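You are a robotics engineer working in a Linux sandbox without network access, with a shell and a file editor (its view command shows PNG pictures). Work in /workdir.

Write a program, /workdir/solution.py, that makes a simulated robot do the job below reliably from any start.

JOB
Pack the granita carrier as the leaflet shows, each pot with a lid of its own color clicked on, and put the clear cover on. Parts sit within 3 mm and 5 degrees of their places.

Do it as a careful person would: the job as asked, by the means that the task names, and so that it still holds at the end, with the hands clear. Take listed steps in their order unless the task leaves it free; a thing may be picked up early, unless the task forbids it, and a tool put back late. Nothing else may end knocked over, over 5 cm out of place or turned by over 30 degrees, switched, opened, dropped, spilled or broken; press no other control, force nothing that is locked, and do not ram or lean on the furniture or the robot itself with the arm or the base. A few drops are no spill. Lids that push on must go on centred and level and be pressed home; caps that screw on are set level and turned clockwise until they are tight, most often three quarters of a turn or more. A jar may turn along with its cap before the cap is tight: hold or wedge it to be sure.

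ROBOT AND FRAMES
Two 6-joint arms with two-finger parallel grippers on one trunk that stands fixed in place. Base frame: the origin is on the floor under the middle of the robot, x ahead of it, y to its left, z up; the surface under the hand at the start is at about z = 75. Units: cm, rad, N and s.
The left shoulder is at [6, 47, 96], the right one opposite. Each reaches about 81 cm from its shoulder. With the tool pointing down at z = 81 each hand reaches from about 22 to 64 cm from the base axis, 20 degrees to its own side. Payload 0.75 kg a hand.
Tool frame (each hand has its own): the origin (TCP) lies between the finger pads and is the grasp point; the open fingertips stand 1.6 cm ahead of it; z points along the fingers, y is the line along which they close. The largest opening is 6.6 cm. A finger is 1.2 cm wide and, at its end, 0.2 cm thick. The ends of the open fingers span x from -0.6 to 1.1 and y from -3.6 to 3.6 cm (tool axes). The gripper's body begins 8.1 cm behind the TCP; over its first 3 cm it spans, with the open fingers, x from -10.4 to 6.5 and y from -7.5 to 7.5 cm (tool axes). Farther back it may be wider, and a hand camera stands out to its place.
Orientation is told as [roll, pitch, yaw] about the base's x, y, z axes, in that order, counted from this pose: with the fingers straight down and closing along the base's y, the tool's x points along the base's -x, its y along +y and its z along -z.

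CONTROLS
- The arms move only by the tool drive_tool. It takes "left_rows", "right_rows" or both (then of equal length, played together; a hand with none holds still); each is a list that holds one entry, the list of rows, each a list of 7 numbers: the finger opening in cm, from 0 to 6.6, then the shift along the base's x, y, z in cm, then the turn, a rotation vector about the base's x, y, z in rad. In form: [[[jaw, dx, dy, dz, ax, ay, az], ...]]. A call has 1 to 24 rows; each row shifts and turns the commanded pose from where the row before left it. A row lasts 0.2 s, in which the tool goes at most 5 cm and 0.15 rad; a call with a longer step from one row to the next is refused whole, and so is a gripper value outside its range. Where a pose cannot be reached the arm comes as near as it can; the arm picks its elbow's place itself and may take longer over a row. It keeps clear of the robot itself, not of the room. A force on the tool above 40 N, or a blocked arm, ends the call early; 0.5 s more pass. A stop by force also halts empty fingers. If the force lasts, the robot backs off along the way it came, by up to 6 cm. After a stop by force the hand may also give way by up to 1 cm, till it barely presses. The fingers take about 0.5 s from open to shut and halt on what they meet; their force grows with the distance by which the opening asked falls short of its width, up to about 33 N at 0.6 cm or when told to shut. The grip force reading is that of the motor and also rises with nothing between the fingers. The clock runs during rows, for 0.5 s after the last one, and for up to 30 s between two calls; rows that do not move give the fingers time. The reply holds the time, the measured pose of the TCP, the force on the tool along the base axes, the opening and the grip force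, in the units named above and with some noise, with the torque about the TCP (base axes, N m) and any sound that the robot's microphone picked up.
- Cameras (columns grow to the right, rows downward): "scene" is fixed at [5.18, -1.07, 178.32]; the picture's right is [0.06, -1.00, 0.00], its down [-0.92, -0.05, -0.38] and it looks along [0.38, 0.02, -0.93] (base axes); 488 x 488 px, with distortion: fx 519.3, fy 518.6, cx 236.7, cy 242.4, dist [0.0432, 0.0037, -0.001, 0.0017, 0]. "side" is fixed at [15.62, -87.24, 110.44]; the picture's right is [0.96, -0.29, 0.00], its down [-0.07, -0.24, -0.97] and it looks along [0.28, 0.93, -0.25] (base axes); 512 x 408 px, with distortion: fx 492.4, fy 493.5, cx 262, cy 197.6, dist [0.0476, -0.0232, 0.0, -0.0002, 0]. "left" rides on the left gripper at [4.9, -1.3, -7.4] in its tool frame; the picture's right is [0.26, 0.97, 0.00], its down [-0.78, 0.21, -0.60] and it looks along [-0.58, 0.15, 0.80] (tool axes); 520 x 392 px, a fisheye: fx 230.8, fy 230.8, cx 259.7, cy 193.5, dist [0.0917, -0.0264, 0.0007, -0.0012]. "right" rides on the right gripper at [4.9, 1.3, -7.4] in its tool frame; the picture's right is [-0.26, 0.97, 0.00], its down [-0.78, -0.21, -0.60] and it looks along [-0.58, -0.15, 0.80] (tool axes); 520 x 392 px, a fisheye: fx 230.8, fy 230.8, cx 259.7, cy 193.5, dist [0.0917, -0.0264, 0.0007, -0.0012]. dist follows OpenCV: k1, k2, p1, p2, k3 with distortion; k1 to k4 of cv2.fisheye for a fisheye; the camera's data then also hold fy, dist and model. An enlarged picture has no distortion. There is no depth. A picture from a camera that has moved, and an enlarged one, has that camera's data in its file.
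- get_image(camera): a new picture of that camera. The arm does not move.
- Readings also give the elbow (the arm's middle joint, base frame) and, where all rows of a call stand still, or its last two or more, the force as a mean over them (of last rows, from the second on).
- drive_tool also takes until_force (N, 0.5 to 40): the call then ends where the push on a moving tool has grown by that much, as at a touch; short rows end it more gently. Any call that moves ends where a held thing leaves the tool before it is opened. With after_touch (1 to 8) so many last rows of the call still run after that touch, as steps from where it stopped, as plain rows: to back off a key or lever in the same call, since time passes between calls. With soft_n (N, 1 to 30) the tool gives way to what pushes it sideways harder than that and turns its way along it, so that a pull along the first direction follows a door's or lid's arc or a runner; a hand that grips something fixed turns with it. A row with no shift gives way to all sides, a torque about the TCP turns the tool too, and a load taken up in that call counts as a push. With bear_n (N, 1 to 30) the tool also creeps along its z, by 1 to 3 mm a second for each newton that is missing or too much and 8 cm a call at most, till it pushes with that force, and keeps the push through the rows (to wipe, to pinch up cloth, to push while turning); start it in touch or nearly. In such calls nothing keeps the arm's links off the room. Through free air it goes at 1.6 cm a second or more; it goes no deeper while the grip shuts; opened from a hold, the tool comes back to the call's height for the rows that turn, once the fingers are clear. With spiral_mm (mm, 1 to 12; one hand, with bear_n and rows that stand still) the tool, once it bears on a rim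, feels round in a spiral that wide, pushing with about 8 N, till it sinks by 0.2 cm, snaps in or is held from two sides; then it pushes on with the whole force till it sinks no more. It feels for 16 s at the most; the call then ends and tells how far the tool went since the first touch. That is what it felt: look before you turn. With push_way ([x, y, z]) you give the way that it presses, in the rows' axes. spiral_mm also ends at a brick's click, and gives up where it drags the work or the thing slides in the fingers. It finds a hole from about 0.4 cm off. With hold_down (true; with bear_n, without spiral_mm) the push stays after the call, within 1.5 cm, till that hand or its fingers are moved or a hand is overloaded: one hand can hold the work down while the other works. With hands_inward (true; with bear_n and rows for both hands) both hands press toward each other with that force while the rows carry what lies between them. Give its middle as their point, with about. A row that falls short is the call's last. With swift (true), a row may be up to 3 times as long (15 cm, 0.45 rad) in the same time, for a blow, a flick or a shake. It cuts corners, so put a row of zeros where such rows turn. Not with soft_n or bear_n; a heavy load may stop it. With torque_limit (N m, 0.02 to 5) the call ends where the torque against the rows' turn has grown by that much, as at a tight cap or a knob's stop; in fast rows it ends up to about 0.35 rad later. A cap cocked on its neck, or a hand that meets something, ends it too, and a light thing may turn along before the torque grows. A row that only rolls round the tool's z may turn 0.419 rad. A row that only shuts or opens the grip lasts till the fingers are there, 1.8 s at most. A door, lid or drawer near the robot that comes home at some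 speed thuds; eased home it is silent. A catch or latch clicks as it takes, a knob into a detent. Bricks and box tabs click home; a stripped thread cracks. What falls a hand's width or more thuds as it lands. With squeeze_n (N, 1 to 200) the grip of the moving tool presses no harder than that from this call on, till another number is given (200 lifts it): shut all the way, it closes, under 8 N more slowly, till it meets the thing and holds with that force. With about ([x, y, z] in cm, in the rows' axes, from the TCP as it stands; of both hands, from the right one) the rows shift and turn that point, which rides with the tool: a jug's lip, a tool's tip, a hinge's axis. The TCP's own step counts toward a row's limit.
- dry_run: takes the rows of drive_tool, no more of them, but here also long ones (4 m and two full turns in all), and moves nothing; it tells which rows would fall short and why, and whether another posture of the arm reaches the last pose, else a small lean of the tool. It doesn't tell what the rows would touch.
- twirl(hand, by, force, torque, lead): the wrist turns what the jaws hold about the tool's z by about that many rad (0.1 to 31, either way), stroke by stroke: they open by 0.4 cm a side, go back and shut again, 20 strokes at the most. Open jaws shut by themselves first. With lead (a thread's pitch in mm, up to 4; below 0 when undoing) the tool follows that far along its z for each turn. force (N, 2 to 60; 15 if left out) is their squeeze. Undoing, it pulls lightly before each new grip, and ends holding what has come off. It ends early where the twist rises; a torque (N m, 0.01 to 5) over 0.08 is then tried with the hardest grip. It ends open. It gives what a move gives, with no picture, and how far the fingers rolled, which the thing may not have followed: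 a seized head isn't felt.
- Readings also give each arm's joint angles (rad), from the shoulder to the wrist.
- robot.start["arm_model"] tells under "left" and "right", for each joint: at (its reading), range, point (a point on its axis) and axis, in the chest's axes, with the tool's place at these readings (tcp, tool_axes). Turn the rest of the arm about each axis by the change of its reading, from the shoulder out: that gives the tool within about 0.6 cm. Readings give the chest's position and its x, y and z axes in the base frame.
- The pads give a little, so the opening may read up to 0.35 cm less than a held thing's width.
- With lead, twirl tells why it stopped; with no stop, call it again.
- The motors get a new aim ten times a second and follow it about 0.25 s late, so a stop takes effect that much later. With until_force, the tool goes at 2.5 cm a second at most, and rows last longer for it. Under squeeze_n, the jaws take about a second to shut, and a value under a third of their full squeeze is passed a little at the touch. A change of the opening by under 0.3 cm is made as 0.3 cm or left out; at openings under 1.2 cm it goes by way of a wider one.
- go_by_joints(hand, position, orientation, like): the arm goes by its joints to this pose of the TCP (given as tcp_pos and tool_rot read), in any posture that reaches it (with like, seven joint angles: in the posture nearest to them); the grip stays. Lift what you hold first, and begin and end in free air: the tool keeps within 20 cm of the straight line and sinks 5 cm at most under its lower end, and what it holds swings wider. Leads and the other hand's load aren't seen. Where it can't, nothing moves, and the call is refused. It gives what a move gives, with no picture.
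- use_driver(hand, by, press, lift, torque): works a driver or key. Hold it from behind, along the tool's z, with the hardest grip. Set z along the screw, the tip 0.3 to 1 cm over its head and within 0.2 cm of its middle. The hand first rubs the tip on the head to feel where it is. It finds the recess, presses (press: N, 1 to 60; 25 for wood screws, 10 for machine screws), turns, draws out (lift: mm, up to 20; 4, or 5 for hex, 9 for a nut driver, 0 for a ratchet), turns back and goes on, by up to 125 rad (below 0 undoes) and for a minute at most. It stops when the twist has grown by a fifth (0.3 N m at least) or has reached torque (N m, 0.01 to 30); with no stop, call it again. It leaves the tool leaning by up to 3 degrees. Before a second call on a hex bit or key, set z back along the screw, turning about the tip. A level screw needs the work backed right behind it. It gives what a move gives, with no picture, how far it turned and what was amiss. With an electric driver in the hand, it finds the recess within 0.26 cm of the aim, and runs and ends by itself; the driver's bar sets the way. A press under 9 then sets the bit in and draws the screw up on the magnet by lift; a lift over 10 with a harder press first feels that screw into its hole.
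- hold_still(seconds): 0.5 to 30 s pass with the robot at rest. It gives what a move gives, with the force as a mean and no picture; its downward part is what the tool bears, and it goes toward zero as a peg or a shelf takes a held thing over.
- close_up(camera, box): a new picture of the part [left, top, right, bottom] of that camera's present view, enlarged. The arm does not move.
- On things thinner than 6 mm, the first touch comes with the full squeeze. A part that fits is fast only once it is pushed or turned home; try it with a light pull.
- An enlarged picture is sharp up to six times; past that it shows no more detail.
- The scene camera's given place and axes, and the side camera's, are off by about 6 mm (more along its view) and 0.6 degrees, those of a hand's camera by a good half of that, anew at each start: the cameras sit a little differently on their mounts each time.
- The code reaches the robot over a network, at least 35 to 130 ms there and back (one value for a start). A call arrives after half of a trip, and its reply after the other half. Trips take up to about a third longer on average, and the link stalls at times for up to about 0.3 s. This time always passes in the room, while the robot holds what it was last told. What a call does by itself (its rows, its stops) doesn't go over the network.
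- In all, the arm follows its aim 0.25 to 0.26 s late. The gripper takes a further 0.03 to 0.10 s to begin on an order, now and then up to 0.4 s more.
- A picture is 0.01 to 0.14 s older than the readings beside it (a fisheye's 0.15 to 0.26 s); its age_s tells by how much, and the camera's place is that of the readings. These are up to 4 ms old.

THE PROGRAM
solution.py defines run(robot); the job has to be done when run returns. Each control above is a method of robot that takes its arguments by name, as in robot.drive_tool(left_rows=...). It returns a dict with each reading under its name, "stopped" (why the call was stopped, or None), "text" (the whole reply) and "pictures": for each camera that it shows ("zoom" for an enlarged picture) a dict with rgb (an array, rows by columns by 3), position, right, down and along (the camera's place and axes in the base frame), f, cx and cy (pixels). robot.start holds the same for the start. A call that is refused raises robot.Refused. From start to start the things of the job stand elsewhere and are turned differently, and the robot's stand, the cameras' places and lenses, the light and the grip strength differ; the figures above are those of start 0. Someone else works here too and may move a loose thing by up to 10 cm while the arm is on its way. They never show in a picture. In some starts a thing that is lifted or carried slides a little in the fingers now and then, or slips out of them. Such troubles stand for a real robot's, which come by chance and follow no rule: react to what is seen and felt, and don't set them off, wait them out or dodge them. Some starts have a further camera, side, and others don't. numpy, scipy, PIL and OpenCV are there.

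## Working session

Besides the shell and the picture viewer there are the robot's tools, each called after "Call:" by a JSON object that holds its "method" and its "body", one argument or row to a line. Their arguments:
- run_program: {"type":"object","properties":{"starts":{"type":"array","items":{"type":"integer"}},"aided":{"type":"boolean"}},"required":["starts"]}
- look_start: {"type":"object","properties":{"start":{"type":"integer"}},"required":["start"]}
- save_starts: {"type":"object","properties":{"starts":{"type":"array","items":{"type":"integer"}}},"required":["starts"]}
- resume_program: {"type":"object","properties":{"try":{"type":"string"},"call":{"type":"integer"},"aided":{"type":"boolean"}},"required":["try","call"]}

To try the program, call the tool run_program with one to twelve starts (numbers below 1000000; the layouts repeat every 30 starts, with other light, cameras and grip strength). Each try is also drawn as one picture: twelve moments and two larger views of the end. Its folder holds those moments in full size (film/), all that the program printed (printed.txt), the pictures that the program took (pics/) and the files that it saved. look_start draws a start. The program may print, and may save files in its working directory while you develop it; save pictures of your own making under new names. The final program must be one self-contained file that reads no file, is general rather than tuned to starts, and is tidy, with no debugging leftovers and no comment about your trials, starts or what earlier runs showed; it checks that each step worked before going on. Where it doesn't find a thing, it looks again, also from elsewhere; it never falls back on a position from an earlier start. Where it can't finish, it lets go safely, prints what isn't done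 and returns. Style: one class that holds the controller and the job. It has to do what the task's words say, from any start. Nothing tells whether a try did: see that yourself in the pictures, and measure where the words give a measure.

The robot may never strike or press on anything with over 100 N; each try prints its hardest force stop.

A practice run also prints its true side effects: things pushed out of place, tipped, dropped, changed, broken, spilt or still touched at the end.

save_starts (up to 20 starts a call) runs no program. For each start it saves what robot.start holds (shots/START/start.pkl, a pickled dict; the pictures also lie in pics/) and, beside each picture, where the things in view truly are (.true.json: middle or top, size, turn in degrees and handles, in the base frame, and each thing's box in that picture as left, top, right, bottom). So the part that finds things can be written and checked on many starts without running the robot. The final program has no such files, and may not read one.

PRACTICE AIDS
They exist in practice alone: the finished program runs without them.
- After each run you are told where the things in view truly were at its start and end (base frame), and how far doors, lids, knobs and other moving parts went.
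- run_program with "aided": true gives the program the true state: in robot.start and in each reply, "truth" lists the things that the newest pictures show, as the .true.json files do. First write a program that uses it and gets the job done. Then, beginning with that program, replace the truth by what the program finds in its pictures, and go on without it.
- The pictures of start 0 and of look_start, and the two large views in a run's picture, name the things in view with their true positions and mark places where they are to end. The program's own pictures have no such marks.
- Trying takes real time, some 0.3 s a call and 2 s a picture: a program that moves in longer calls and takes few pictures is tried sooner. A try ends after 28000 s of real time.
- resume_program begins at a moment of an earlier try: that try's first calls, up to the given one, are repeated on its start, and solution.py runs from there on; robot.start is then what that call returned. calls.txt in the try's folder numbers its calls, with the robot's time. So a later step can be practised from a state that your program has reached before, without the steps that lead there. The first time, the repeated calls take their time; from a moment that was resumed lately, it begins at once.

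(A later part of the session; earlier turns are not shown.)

View /workdir/pics/m.png

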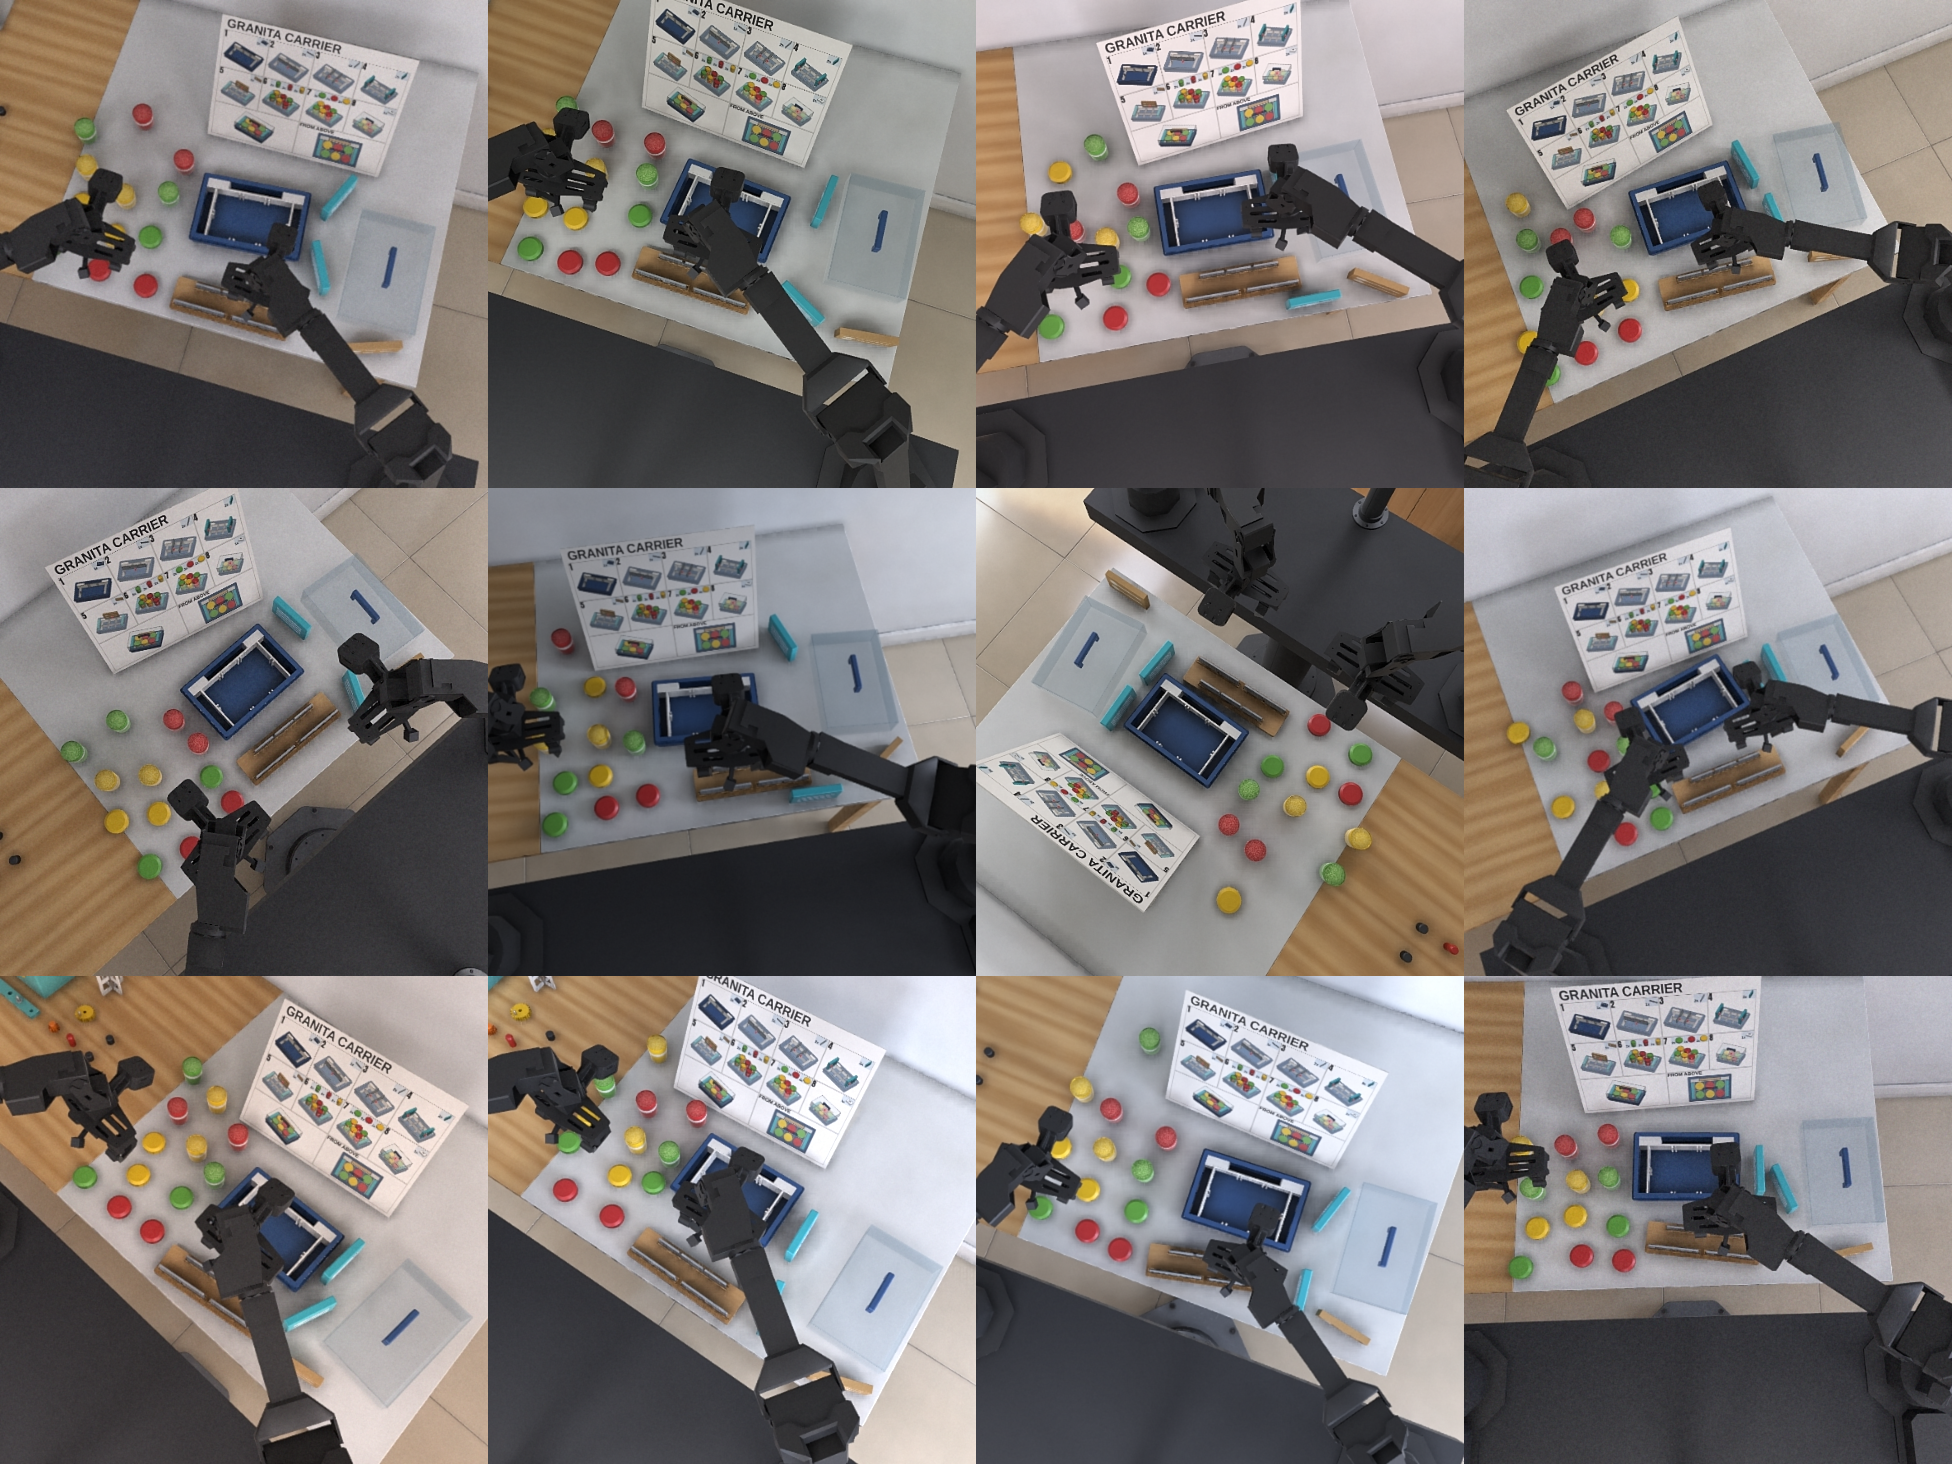

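Call:
{"method": "run_program", "body": {
  "starts": [0],
  "aided": true
}}

```text
start 0: the program ran to its end; ended at 3 s after 13 calls; force stops 0; side effects: none; picture: runs/003_start0/film.png
truly, at the start (base frame, cm): carrier base middle [52.5, -5.1, 77.1], turned -99.0 degrees; long divider middle [38.1, -2.7, 77.8], turned -92.0 degrees; short divider middle [33.5, 4.1, 77.8], turned -92.0 degrees; freezer pack middle [40.1, -21.9, 78.1], turned -3.0 degrees; short divider middle [33.1, -9.1, 77.8], turned -92.0 degrees; freezer pack middle [55.3, -22.1, 78.1], turned -1.0 degrees; spoon packet middle [28.3, -17.0, 77.8], turned -97.0 degrees; granita pot middle [49.7, 24.2, 77.7], turned -93.0 degrees; granita pot middle [62.3, 16.7, 77.7], turned 164.0 degrees; granita pot middle [53.9, 38.8, 77.7], turned -65.0 degrees; granita pot middle [52.1, 17.1, 77.7], turned -83.0 degrees; granita pot middle [56.8, 26.6, 77.7], turned 162.0 degrees; granita pot middle [70.5, 21.2, 77.7], turned 48.0 degrees; carrier cover middle [44.7, -34.5, 79.3], turned -2.0 degrees; pot lid middle [42.4, 39.1, 75.8], turned -5.0 degrees; pot lid middle [30.5, 17.9, 75.8], turned -89.0 degrees
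truly, at the end (base frame, cm): carrier base middle [52.5, -5.1, 77.1], turned -99.0 degrees; long divider middle [38.1, -2.7, 77.8], turned -92.0 degrees; short divider middle [33.5, 4.1, 77.8], turned -92.0 degrees; freezer pack middle [40.1, -21.9, 78.1], turned -3.0 degrees; short divider middle [33.1, -9.1, 77.8], turned -92.0 degrees; freezer pack middle [55.3, -22.1, 78.1], turned -1.0 degrees; spoon packet middle [28.3, -17.0, 77.8], turned -97.0 degrees; granita pot middle [49.7, 24.2, 77.7], turned -93.0 degrees; granita pot middle [62.3, 16.7, 77.7], turned 164.0 degrees; granita pot middle [53.9, 38.8, 77.7], turned -65.0 degrees; granita pot middle [52.1, 17.1, 77.7], turned -83.0 degrees; granita pot middle [56.8, 26.6, 77.7], turned 162.0 degrees; granita pot middle [70.5, 21.2, 77.7], turned 48.0 degrees; carrier cover middle [44.7, -34.5, 79.3], turned -2.0 degrees; pot lid middle [42.4, 39.1, 75.8], turned -5.0 degrees; pot lid middle [30.5, 17.9, 75.8], turned -89.0 degrees
31, -0.02]
right_gripper_width: 6.61
right_gripper_force: 0.1
right_joint angles: [0.276, -0.483, 0.0, 1.913, 0.0, 1.714, 0.271]
right_elbow: [-2.38, -49.39, 125.29]
left joints allow a turn about the tool's z of: [3.316, -2.618]
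right joints allow a turn about the tool's z of: [2.793, -3.316]
chest position: [0.0, -0.0, 96.01]
chest axes: [[1.0, 0.0, 0.0], [0.0, 1.0, 0.0], [0.0, 0.0, 1.0]] []
{'position': array([  5.18,  -1.07, 178.32]), 'right': array([ 0.0566, -0.9984,  0.    ]), 'down': array([-0.9244, -0.0524, -0.3777]), 'along': array([ 0.3771,  0.0214, -0.9259]), 'f': 1064.2, 'cx': 85.3, 'cy': 510.8, 'age_s': 0.109, 'rgb': (488, 488, 3)}
{'position': array([  5.18,  -1.07, 178.32]), 'right': array([ 0.0566, -0.9984,  0.    ]), 'down': array([-0.9244, -0.0524, -0.3777]), 'along': array([ 0.3771,  0.0214, -0.9259]), 'f': 2119.6, 'cx': 149.5, 'cy': 873.0, 'age_s': 0.102, 'rgb': (488, 488, 3)}
{'position': array([  5.18,  -1.07, 178.32]), 'right': array([ 0.0566, -0.9984,  0.    ]), 'down': array([-0.9244, -0.0524, -0.3777]), 'along': array([ 0.3771,  0.0214, -0.9259]), 'f': 2132.8, 'cx': -297.8, 'cy': 874.9, 'age_s': 0.129, 'rgb': (488, 488, 3)}
{'position': array([  5.18,  -1.07, 178.32]), 'right': array([ 0.0566, -0.9984,  0.    ]), 'down': array([-0.9244, -0.0524, -0.3777]), 'along': array([ 0.3771,  0.0214, -0.9259]), 'f': 2554.1, 'cx': -309.8, 'cy': 696.6, 'age_s': 0.132, 'rgb': (488, 488, 3)}
{'position': array([  5.18,  -1.07, 178.32]), 'right': array([ 0.0566, -0.9984,  0.    ]), 'down': array([-0.9244, -0.0524, -0.3777]), 'along': array([ 0.3771,  0.0214, -0.9259]), 'f': 2539.4, 'cx': 154.6, 'cy': 695.2, 'age_s': 0.102, 'rgb': (488, 488, 3)}
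{'position': array([  5.18,  -1.07, 178.32]), 'right': array([ 0.0566, -0.9984,  0.    ]), 'down': array([-0.9244, -0.0524, -0.3777]), 'along': array([ 0.3771,  0.0214, -0.9259]), 'f': 1692.4, 'cx': 135.9, 'cy': 325.0, 'age_s': 0.129, 'rgb': (488, 488, 3)}
{'position': array([  5.18,  -1.07, 178.32]), 'right': array([ 0.0566, -0.9984,  0.    ]), 'down': array([-0.9244, -0.0524, -0.3777]), 'along': array([ 0.3771,  0.0214, -0.9259]), 'f': 1337.3, 'cx': 146.1, 'cy': 69.8, 'age_s': 0.122, 'rgb': (488, 488, 3)}
{'position': array([  5.18,  -1.07, 178.32]), 'right': array([ 0.0566, -0.9984,  0.    ]), 'down': array([-0.9244, -0.0524, -0.3777]), 'along': array([ 0.3771,  0.0214, -0.9259]), 'f': 1493.7, 'cx': -229.1, 'cy': 207.7, 'age_s': 0.125, 'rgb': (488, 488, 3)}
2.88 times; it has an f, cx and cy of its own
```

```bash
cd /workdir; ls runs/003_start0 runs/003_start0/*/; cat runs/003_start0/printed.txt | head -60; cat runs/003_start0/calls.txt
cat > mont.py <<'E'
import sys
from PIL import Image, ImageDraw
def mont(files,out='pics/m.png',cols=None,scale=1.0,label=True):
    ims=[Image.open(f).convert('RGB') for f in files]
    ims=[i.resize((int(i.width*scale),int(i.height*scale)),Image.LANCZOS) if scale!=1 else i for i in ims]
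    w=max(i.width for i in ims);h=max(i.height for i in ims)
    cols=cols or min(len(ims),3)
    rows=(len(ims)+cols-1)//cols
    W=Image.new('RGB',(w*cols,h*rows))
    for k,i in enumerate(ims):
        if label: ImageDraw.Draw(i).text((3,3),files[k].split('/')[-1],fill=(255,0,255))
        W.paste(i,((k%cols)*w,(k//cols)*h))
    W.save('/workdir/'+out)
if __name__=='__main__':
    mont(sys.argv[3:],cols=int(sys.argv[1]),scale=float(sys.argv[2]))
E
python3 mont.py 3 1.3 $(ls runs/003_start0/pics/*zoom*.png | head -6)
```

```text
runs/003_start0:
calls.txt
film
film.png
pics
printed.txt
solution.py

runs/003_start0/film/:
00_0s.png
01_0s.png
02_0s.png
03_2s.png
04_2s.png
05_2s.png
06_2s.png
07_2s.png
08_2s.png
09_3s.png
10_3s.png
11_3s.png

runs/003_start0/pics/:
000_left.json
000_left.png
000_right.json
000_right.png
000_scene.json
000_scene.png
000_side.json
000_side.png
002_scene.json
002_scene.png
003_zoom.json
003_zoom.png
004_zoom.json
004_zoom.png
005_zoom.json
005_zoom.png
006_zoom.json
006_zoom.png
007_zoom.json
007_zoom.png
008_zoom.json
008_zoom.png
009_zoom.json
009_zoom.png
010_zoom.json
010_zoom.png
011_zoom.json
011_zoom.png
012_zoom.json
012_zoom.png
013_zoom.json
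013_zoom.png
{'name': 'carrier base', 'centre': [52.5, -5.1, 77.1], 'size': [25.4, 16.8, 4.2], 'yaw': -99.0, 'tilt': 0, 'foot_top_z': [75.0, 79.2]}
{'name': 'long divider', 'centre': [38.1, -2.7, 77.8], 'size': [17.5, 0.4, 3.2], 'yaw': -92.0, 'tilt': 0, 'foot_top_z': [76.2, 79.4]}
{'name': 'short divider', 'centre': [33.5, 4.1, 77.8], 'size': [11.5, 0.4, 3.2], 'yaw': -92.0, 'tilt': 0, 'foot_top_z': [76.2, 79.4]}
{'name': 'freezer pack', 'centre': [40.1, -21.9, 78.1], 'size': [11.2, 1.8, 6.2], 'yaw': -3.0, 'tilt': 0, 'foot_top_z': [75.0, 81.2]}
{'name': 'short divider', 'centre': [33.1, -9.1, 77.8], 'size': [11.5, 0.4, 3.2], 'yaw': -92.0, 'tilt': 0, 'foot_top_z': [76.2, 79.4]}
{'name': 'freezer pack', 'centre': [55.3, -22.1, 78.1], 'size': [11.2, 1.8, 6.2], 'yaw': -1.0, 'tilt': 0, 'foot_top_z': [75.0, 81.2]}
{'name': 'spoon packet', 'centre': [28.3, -17.0, 77.8], 'size': [12.0, 1.6, 5.6], 'yaw': -97.0, 'tilt': 0, 'foot_top_z': [75.0, 80.6]}
{'name': 'granita pot', 'centre': [49.7, 24.2, 77.7], 'size': [4.7, 4.7, 5.5], 'yaw': -93.0, 'tilt': 0, 'foot_top_z': [75.0, 80.5]}
{'name': 'granita pot', 'centre': [62.3, 16.7, 77.7], 'size': [4.7, 4.7, 5.5], 'yaw': 164.0, 'tilt': 0, 'foot_top_z': [75.0, 80.5]}
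{'name': 'granita pot', 'centre': [53.9, 38.8, 77.7], 'size': [4.7, 4.7, 5.5], 'yaw': -65.0, 'tilt': 0, 'foot_top_z': [75.0, 80.5]}
{'name': 'granita pot', 'centre': [52.1, 17.1, 77.7], 'size': [4.7, 4.7, 5.5], 'yaw': -83.0, 'tilt': 0, 'foot_top_z': [75.0, 80.5]}
{'name': 'granita pot', 'centre': [56.8, 26.6, 77.7], 'size': [4.7, 4.7, 5.5], 'yaw': 162.0, 'tilt': 0, 'foot_top_z': [75.0, 80.5]}
{'name': 'granita pot', 'centre': [70.5, 21.2, 77.7], 'size': [4.7, 4.7, 5.5], 'yaw': 48.0, 'tilt': 0, 'foot_top_z': [75.0, 80.5]}
{'name': 'carrier cover', 'centre': [44.7, -34.5, 79.3], 'size': [25.3, 16.6, 8.6], 'yaw': -2.0, 'tilt': 0, 'foot_top_z': [75.0, 83.6]}
{'name': 'pot lid', 'centre': [42.4, 39.1, 75.8], 'size': [5.4, 5.4, 1.7], 'yaw': -5.0, 'tilt': 0, 'foot_top_z': [75.0, 76.7]}
{'name': 'pot lid', 'centre': [30.5, 17.9, 75.8], 'size': [5.4, 5.4, 1.7], 'yaw': -89.0, 'tilt': 0, 'foot_top_z': [75.0, 76.7]}
time: 2.2
left_tcp_pos: [27.15, 38.79, 108.62]
left_tool_rot: [0.0, 0.007, -0.002]
left_contact_force: [6.8, -2.6, 4.3]
left_ft_torque: [0.0, -0.26, -0.04]
left_gripper_width: 6.61
left_gripper_force: 0.2
left_joint angles: [0.368, -0.429, 0.0, 1.906, 0.002, 1.672, 0.365]
left_elbow: [-0.58, 49.49, 125.79]
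right_tcp_pos: [26.21, -41.28, 109.59]
right_tool_rot: [0.0, 0.0, 0.004]
right_contact_force: [5.7, 1.1, 3.5]
right_ft_torque: [0.01, -0.31, -0.02]
right_gripper_width: 6.61
right_gripper_force: 0.1
right_joint angles: [0.276, -0.483, 0.0, 1.913, 0.0, 1.714, 0.271]
right_elbow: [-2.38, -49.39, 125.29]
left joints allow a turn about the tool's z of: [3.316, -2.618]
right joints allow a turn about the tool's z of: [2.793, -3.316]
chest position: [0.0, -0.0, 96.01]
chest axes: [[1.0, 0.0, 0.0], [0.0, 1.0, 0.0], [0.0, 0.0, 1.0]] []
{'position': array([  5.18,  -1.07, 178.32]), 'right': array([ 0.0566, -0.9984,  0.    ]), 'down': array([-0.9244, -0.0524, -0.3777]), 'along': array([ 0.3771,  0.0214, -0.9259]), 'f': 1064.2, 'cx': 85.3, 'cy': 510.8, 'age_s': 0.109, 'rgb': (488, 488, 3)}
{'position': array([  5.18,  -1.07, 178.32]), 'right': array([ 0.0566, -0.9984,  0.    ]), 'down': array([-0.9244, -0.0524, -0.3777]), 'along': array([ 0.3771,  0.0214, -0.9259]), 'f': 2119.6, 'cx': 149.5, 'cy': 873.0, 'age_s': 0.102, 'rgb': (488, 488, 3)}
{'position': array([  5.18,  -1.07, 178.32]), 'right': array([ 0.0566, -0.9984,  0.    ]), 'down': array([-0.9244, -0.0524, -0.3777]), 'along': array([ 0.3771,  0.0214, -0.9259]), 'f': 2132.8, 'cx': -297.8, 'cy': 874.9, 'age_s': 0.129, 'rgb': (488, 488, 3)}
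{'position': array([  5.18,  -1.07, 178.32]), 'right': array([ 0.0566, -0.9984,  0.    ]), 'down': array([-0.9244, -0.0524, -0.3777]), 'along': array([ 0.3771,  0.0214, -0.9259]), 'f': 2554.1, 'cx': -309.8, 'cy': 696.6, 'age_s': 0.132, 'rgb': (488, 488, 3)}
{'position': array([  5.18,  -1.07, 178.32]), 'right': array([ 0.0566, -0.9984,  0.    ]), 'down': array([-0.9244, -0.0524, -0.3777]), 'along': array([ 0.3771,  0.0214, -0.9259]), 'f': 2539.4, 'cx': 154.6, 'cy': 695.2, 'age_s': 0.102, 'rgb': (488, 488, 3)}
{'position': array([  5.18,  -1.07, 178.32]), 'right': array([ 0.0566, -0.9984,  0.    ]), 'down': array([-0.9244, -0.0524, -0.3777]), 'along': array([ 0.3771,  0.0214, -0.9259]), 'f': 1692.4, 'cx': 135.9, 'cy': 325.0, 'age_s': 0.129, 'rgb': (488, 488, 3)}
{'position': array([  5.18,  -1.07, 178.32]), 'right': array([ 0.0566, -0.9984,  0.    ]), 'down': array([-0.9244, -0.0524, -0.3777]), 'along': array([ 0.3771,  0.0214, -0.9259]), 'f': 1337.3, 'cx': 146.1, 'cy': 69.8, 'age_s': 0.122, 'rgb': (488, 488, 3)}
{'position': array([  5.18,  -1.07, 178.32]), 'right': array([ 0.0566, -0.9984,  0.    ]), 'down': array([-0.9244, -0.0524, -0.3777]), 'along': array([ 0.3771,  0.0214, -0.9259]), 'f': 1493.7, 'cx': -229.1, 'cy': 207.7, 'age_s': 0.125, 'rgb': (488, 488, 3)}
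2.88 times; it has an f, cx and cy of its own
1 2.2 s drive_tool
2 2.2 s get_image
3 2.3 s close_up
4 2.4 s close_up
5 2.4 s close_up
6 2.5 s close_up
7 2.6 s close_up
8 2.6 s close_up
9 2.7 s close_up
10 2.8 s close_up
11 2.8 s close_up
12 2.9 s close_up
13 3.0 s close_up
```

View /workdir/pics/m.png

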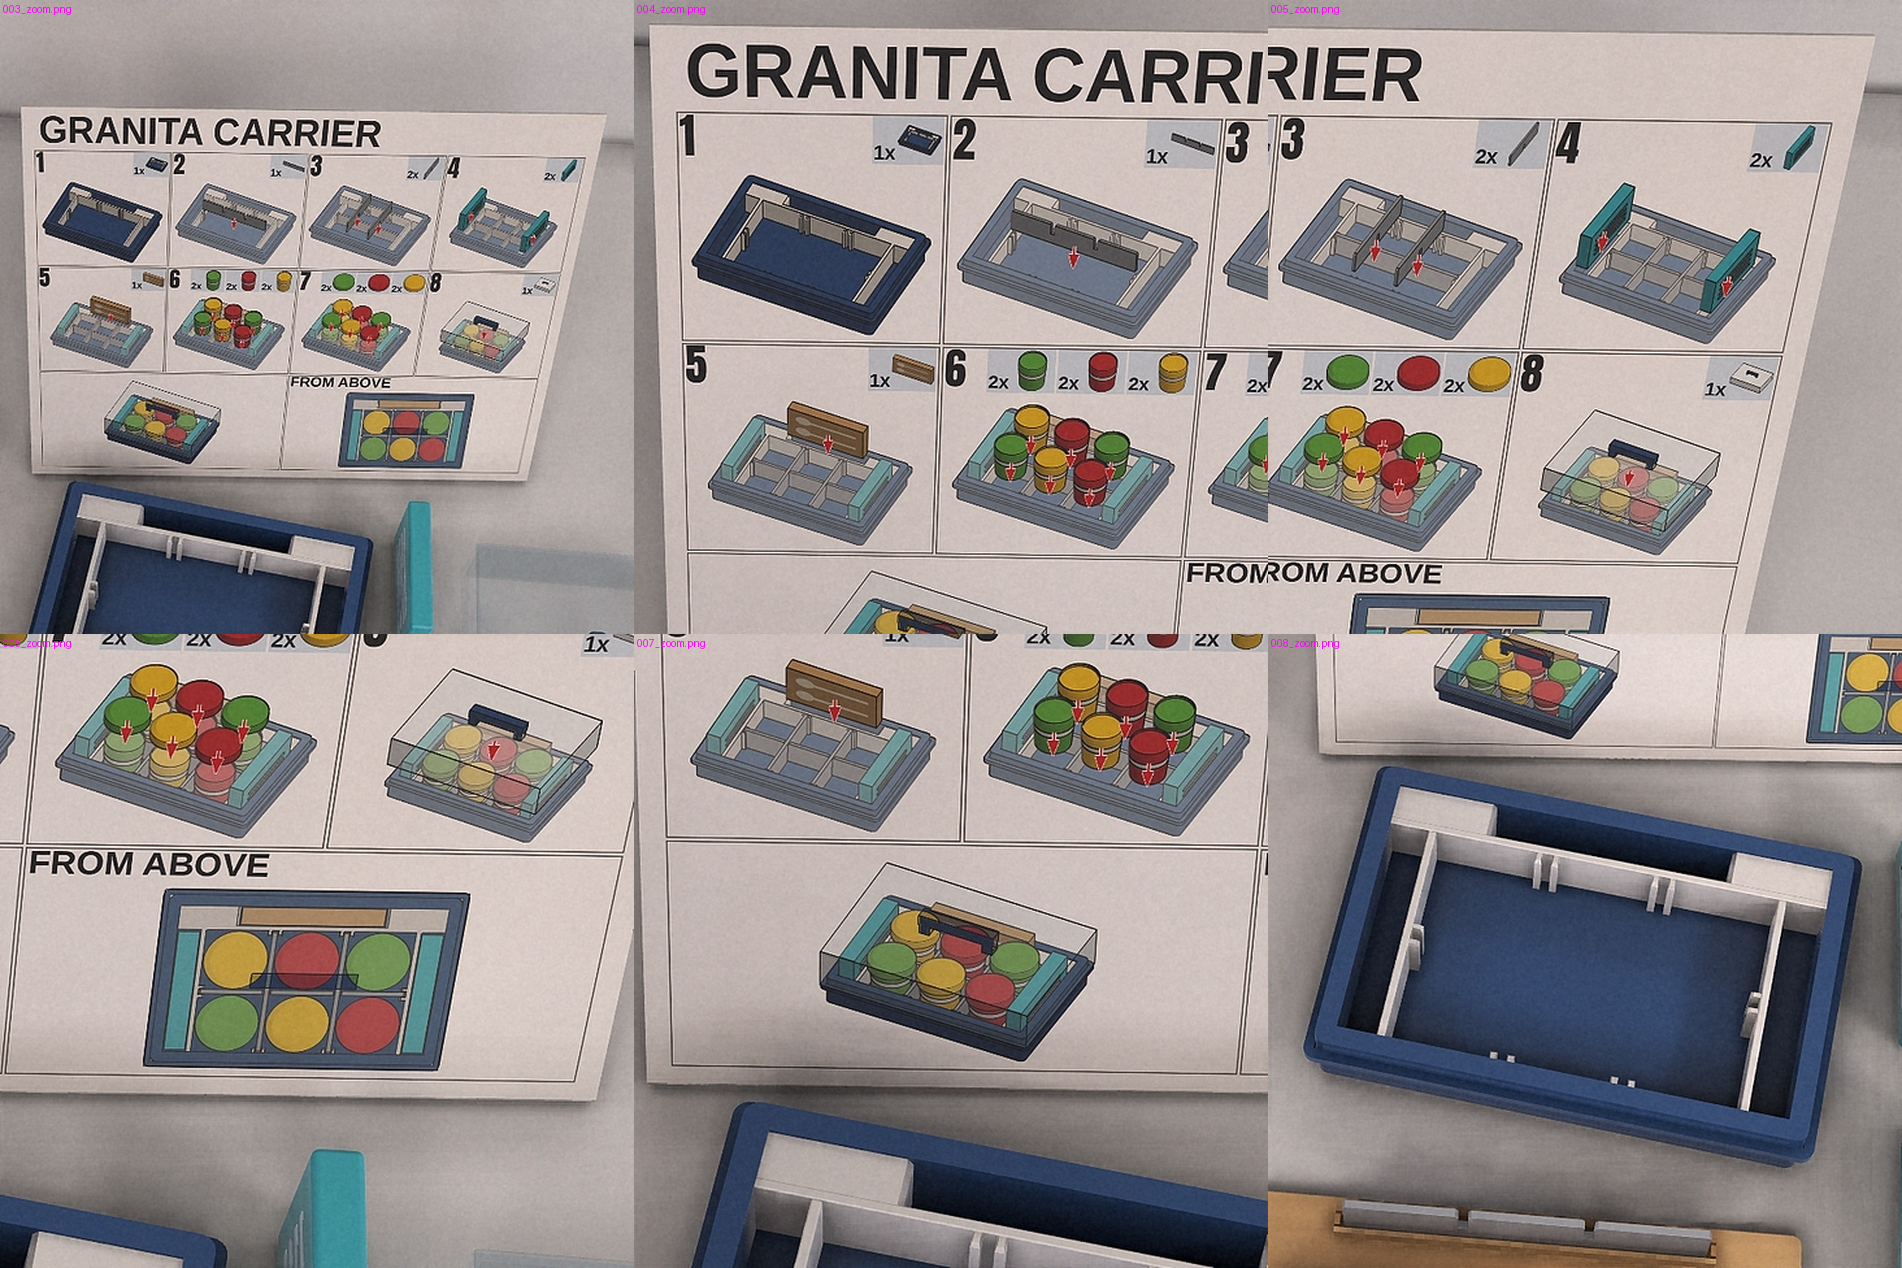

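View /workdir/runs/003_start0/film.png

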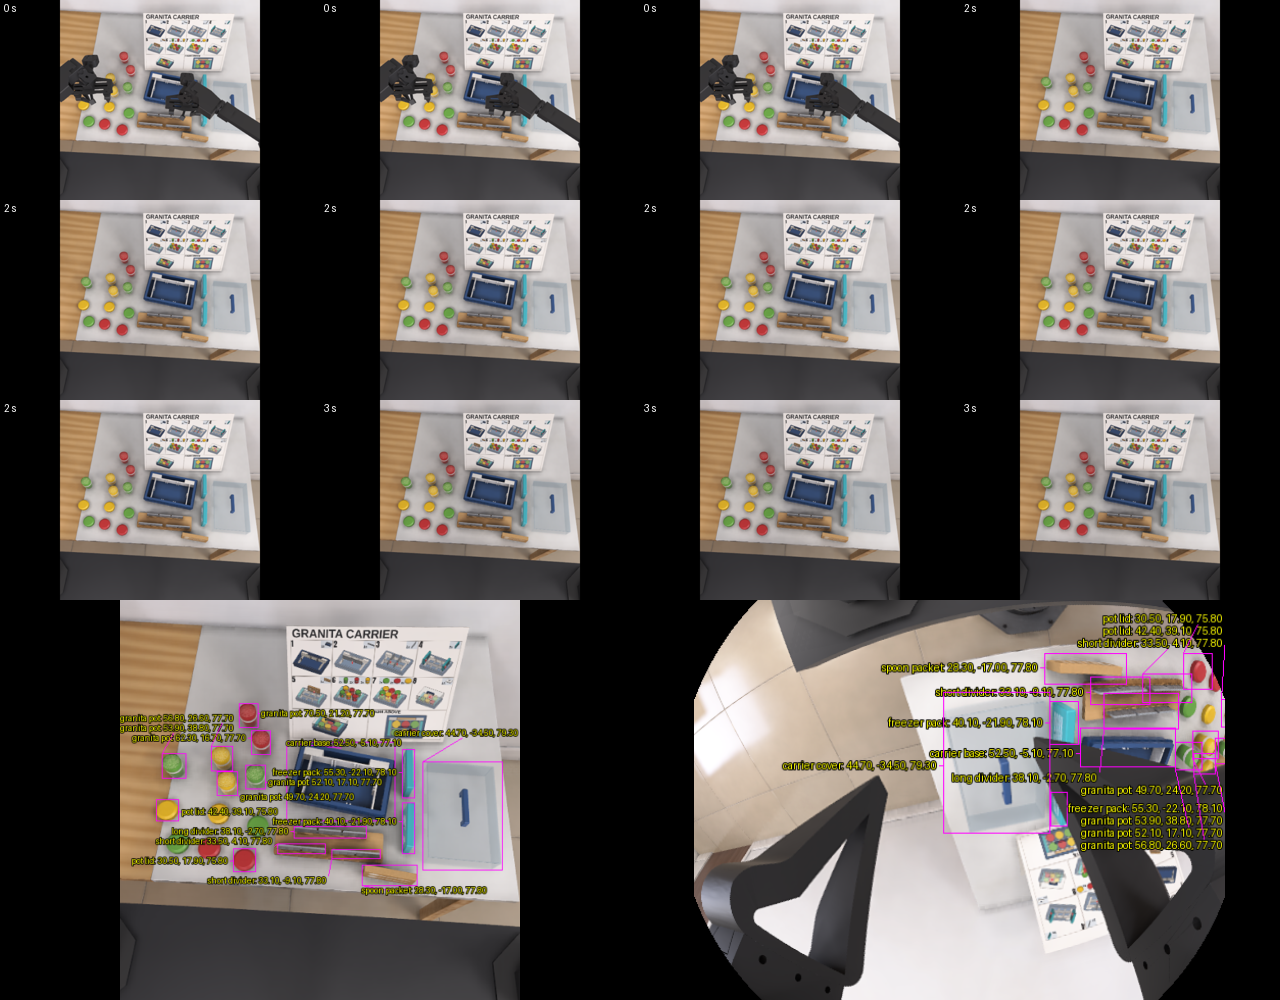

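```bash
cd /workdir; python3 mont.py 3 1.3 $(ls runs/003_start0/pics/*zoom*.png | tail -5) runs/003_start0/pics/002_scene.png
```

```text
(no output)
```

View /workdir/pics/m.png

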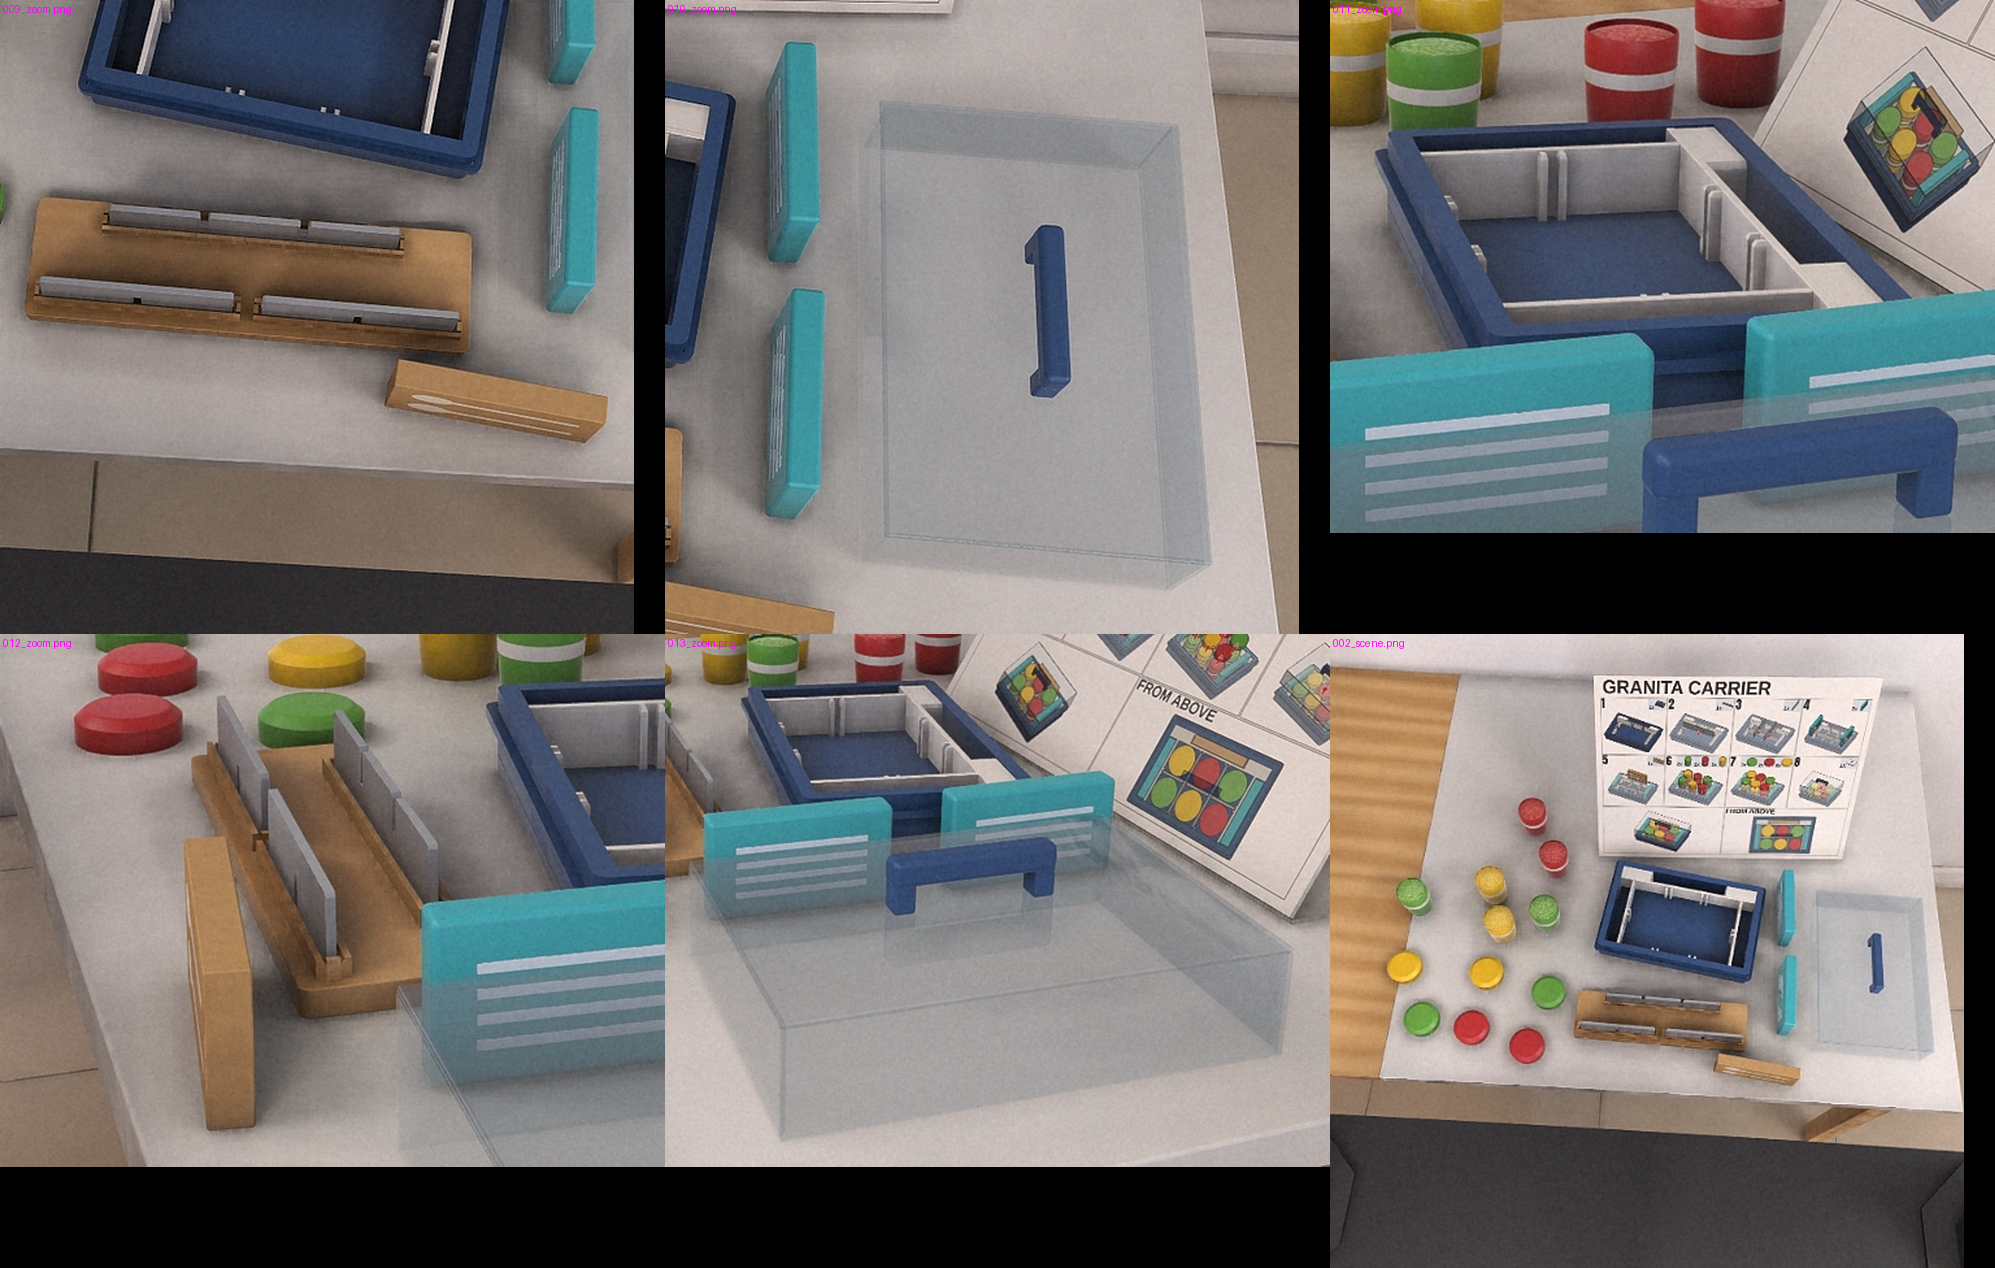

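```bash
cd /workdir; cat > truths.py <<'E'
import json,glob,numpy as np
def truth(i):
    T={}
    for f in glob.glob(f'/workdir/shots/{i}/pics/*.true.json'):
        for t in json.load(open(f))['things']:
            T[(t['name'],tuple(t['centre']))]=t
    return list(T.values())
E
python3 - <<'E'
import numpy as np,cv2
from truths import truth
S={'L':np.array([6,47.]),'R':np.array([6,-47.])}
W=np.full((6*330,5*400,3),255,np.uint8)
for i in range(30):
    T=truth(i)
    b=[t for t in T if t['name']=='carrier base'][0]
    a=np.radians(b['yaw'] if b['yaw']<0 else b['yaw']-180); u=np.array([np.cos(a),np.sin(a)]); v=np.array([-u[1],u[0]])
    c=np.array(b['centre'][:2])
    s=''
    for vv in (1.9,-4.1):
        for uu in (-6,0,6):
            p=c+uu*u+vv*v
            s+=' L%2.0f/R%2.0f'%tuple(np.linalg.norm(p-S[k]) for k in 'LR')
    pots=sorted(np.linalg.norm(np.array(t['centre'][:2])-S['L']) for t in T if t['name']=='granita pot')
    print(i,c,s,np.round(pots).astype(int))
    ox,oy=(i%5)*400+200,(i//5)*330+330+30
    P=lambda p:(int(ox-p[1]*3.3),int(oy-p[0]*3.9))
    P=lambda p:(int(ox-p[1]*3.5),int(oy-p[0]*3.5))
    for t in T:
        a=np.radians(t['yaw']); u=np.array([np.cos(a),np.sin(a)]); v=np.array([-u[1],u[0]]); c=np.array(t['centre'][:2])
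        if 'pot' in t['name']: cv2.circle(W,P(c),int(t['size'][0]*1.75),(0,0,255) if 'lid' not in t['name'] else (0,160,0),-1)
        else: cv2.polylines(W,[np.array([P(c+u*sx*t['size'][0]/2+v*sy*t['size'][1]/2) for sx,sy in((1,1),(1,-1),(-1,-1),(-1,1))])],True,(0,0,0))
    for k in 'LR':
        for r in (59,69):
            pts=[S[k]+r*np.array([np.cos(a),np.sin(a)]) for a in np.linspace(0,1.35,40)*(1 if k=='R' else -1)]
            cv2.polylines(W,[np.array([P(p) for p in pts])],False,(255,150,150) if r==59 else (200,200,200))
    cv2.putText(W,str(i),(ox-190,oy-300),0,0.7,(0,0,0))
cv2.imwrite('pics/m.png',W)
E
```

```text
0 [52.5 -5.1]  L68/R68 L71/R64 L75/R59 L63/R65 L67/R60 L71/R55 [49 49 55 55 64 69]
1 [49.5 -2.2]  L63/R68 L67/R64 L71/R60 L58/R64 L63/R60 L68/R55 [48 52 55 57 62 69]
2 [58.5 -5.8]  L71/R72 L76/R68 L80/R65 L67/R67 L72/R63 L77/R60 [49 54 58 68 68 69]
3 [54.4  1.9]  L64/R75 L68/R70 L72/R66 L59/R71 L63/R66 L67/R62 [45 50 53 54 61 71]
4 [59.7 -7.9]  L75/R72 L78/R68 L82/R64 L70/R68 L74/R63 L78/R59 [52 56 60 62 67 70]
5 [ 51.3 -13.9]  L71/R61 L77/R58 L82/R56 L69/R55 L74/R52 L80/R50 [48 57 57 60 64 74]
6 [ 54.7 -14. ]  L74/R64 L79/R60 L84/R58 L71/R59 L76/R55 L81/R52 [51 61 61 62 66 70]
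7 [ 49.  -15.4]  L72/R59 L77/R55 L82/R52 L69/R54 L73/R50 L79/R47 [48 55 60 66 70 74]
8 [52.2  2.2]  L62/R73 L66/R69 L70/R64 L57/R70 L61/R65 L66/R60 [45 50 52 59 60 64]
9 [ 53.9 -14.9]  L76/R63 L80/R59 L84/R55 L71/R59 L75/R55 L80/R51 [51 55 59 60 64 65]
10 [ 52.7 -13.8]  L73/R62 L78/R59 L83/R57 L69/R57 L75/R54 L80/R51 [54 61 63 66 70 75]
11 [51.8 -2. ]  L65/R70 L69/R65 L73/R61 L60/R67 L64/R62 L68/R57 [46 48 52 55 59 61]
12 [56.5 -3.8]  L69/R72 L73/R68 L77/R65 L64/R67 L69/R63 L74/R60 [52 53 59 61 67 71]
13 [51.3 -3.9]  L66/R68 L70/R64 L74/R60 L61/R65 L65/R60 L70/R55 [49 49 57 57 58 63]
14 [51. -3.]  L64/R69 L69/R64 L73/R60 L60/R65 L65/R60 L69/R56 [49 50 50 55 61 70]
15 [53.9 -5.4]  L68/R69 L72/R65 L77/R61 L64/R65 L68/R61 L73/R56 [42 56 57 59 62 66]
16 [57.9 -8.9]  L73/R70 L78/R66 L82/R63 L69/R65 L74/R61 L78/R58 [55 56 60 66 66 69]
17 [51.9 -0.6]  L64/R71 L68/R67 L72/R62 L59/R68 L63/R63 L67/R58 [44 48 50 55 61 71]
18 [49.2 -5.8]  L65/R65 L69/R61 L74/R57 L61/R61 L66/R57 L70/R53 [42 49 52 57 62 64]
19 [53.8 -1.8]  L65/R71 L69/R67 L74/R64 L61/R66 L66/R62 L71/R59 [41 52 53 58 61 66]
20 [51.  2.]  L61/R72 L65/R68 L69/R64 L57/R69 L61/R64 L65/R59 [51 52 52 61 62 62]
21 [52.4 -0.5]  L64/R71 L68/R67 L72/R63 L59/R67 L64/R63 L68/R59 [49 52 54 56 64 68]
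22 [50.2 -0.7]  L62/R70 L66/R65 L71/R61 L58/R66 L62/R61 L67/R57 [46 48 54 55 57 72]
23 [52.7 -0.9]  L64/R71 L68/R67 L72/R63 L60/R68 L64/R63 L68/R58 [44 49 53 53 56 62]
24 [51.8 -5.1]  L67/R68 L71/R63 L75/R59 L62/R64 L66/R59 L71/R55 [47 49 55 58 61 71]
25 [54.6 -7.8]  L70/R67 L74/R64 L79/R61 L66/R63 L71/R59 L76/R56 [49 54 58 61 65 70]
26 [52.9 -4.5]  L67/R69 L71/R65 L75/R61 L62/R65 L67/R60 L72/R56 [44 48 53 54 62 70]
27 [49.5 -2.7]  L63/R68 L67/R63 L72/R59 L59/R64 L63/R59 L68/R55 [47 48 54 58 60 65]
28 [53.1 -3.1]  L67/R70 L70/R66 L74/R61 L62/R67 L66/R62 L70/R57 [50 50 53 58 62 74]
29 [59.6 -7.5]  L74/R72 L78/R68 L82/R64 L69/R68 L73/R64 L78/R60 [54 55 60 63 65 72]
```

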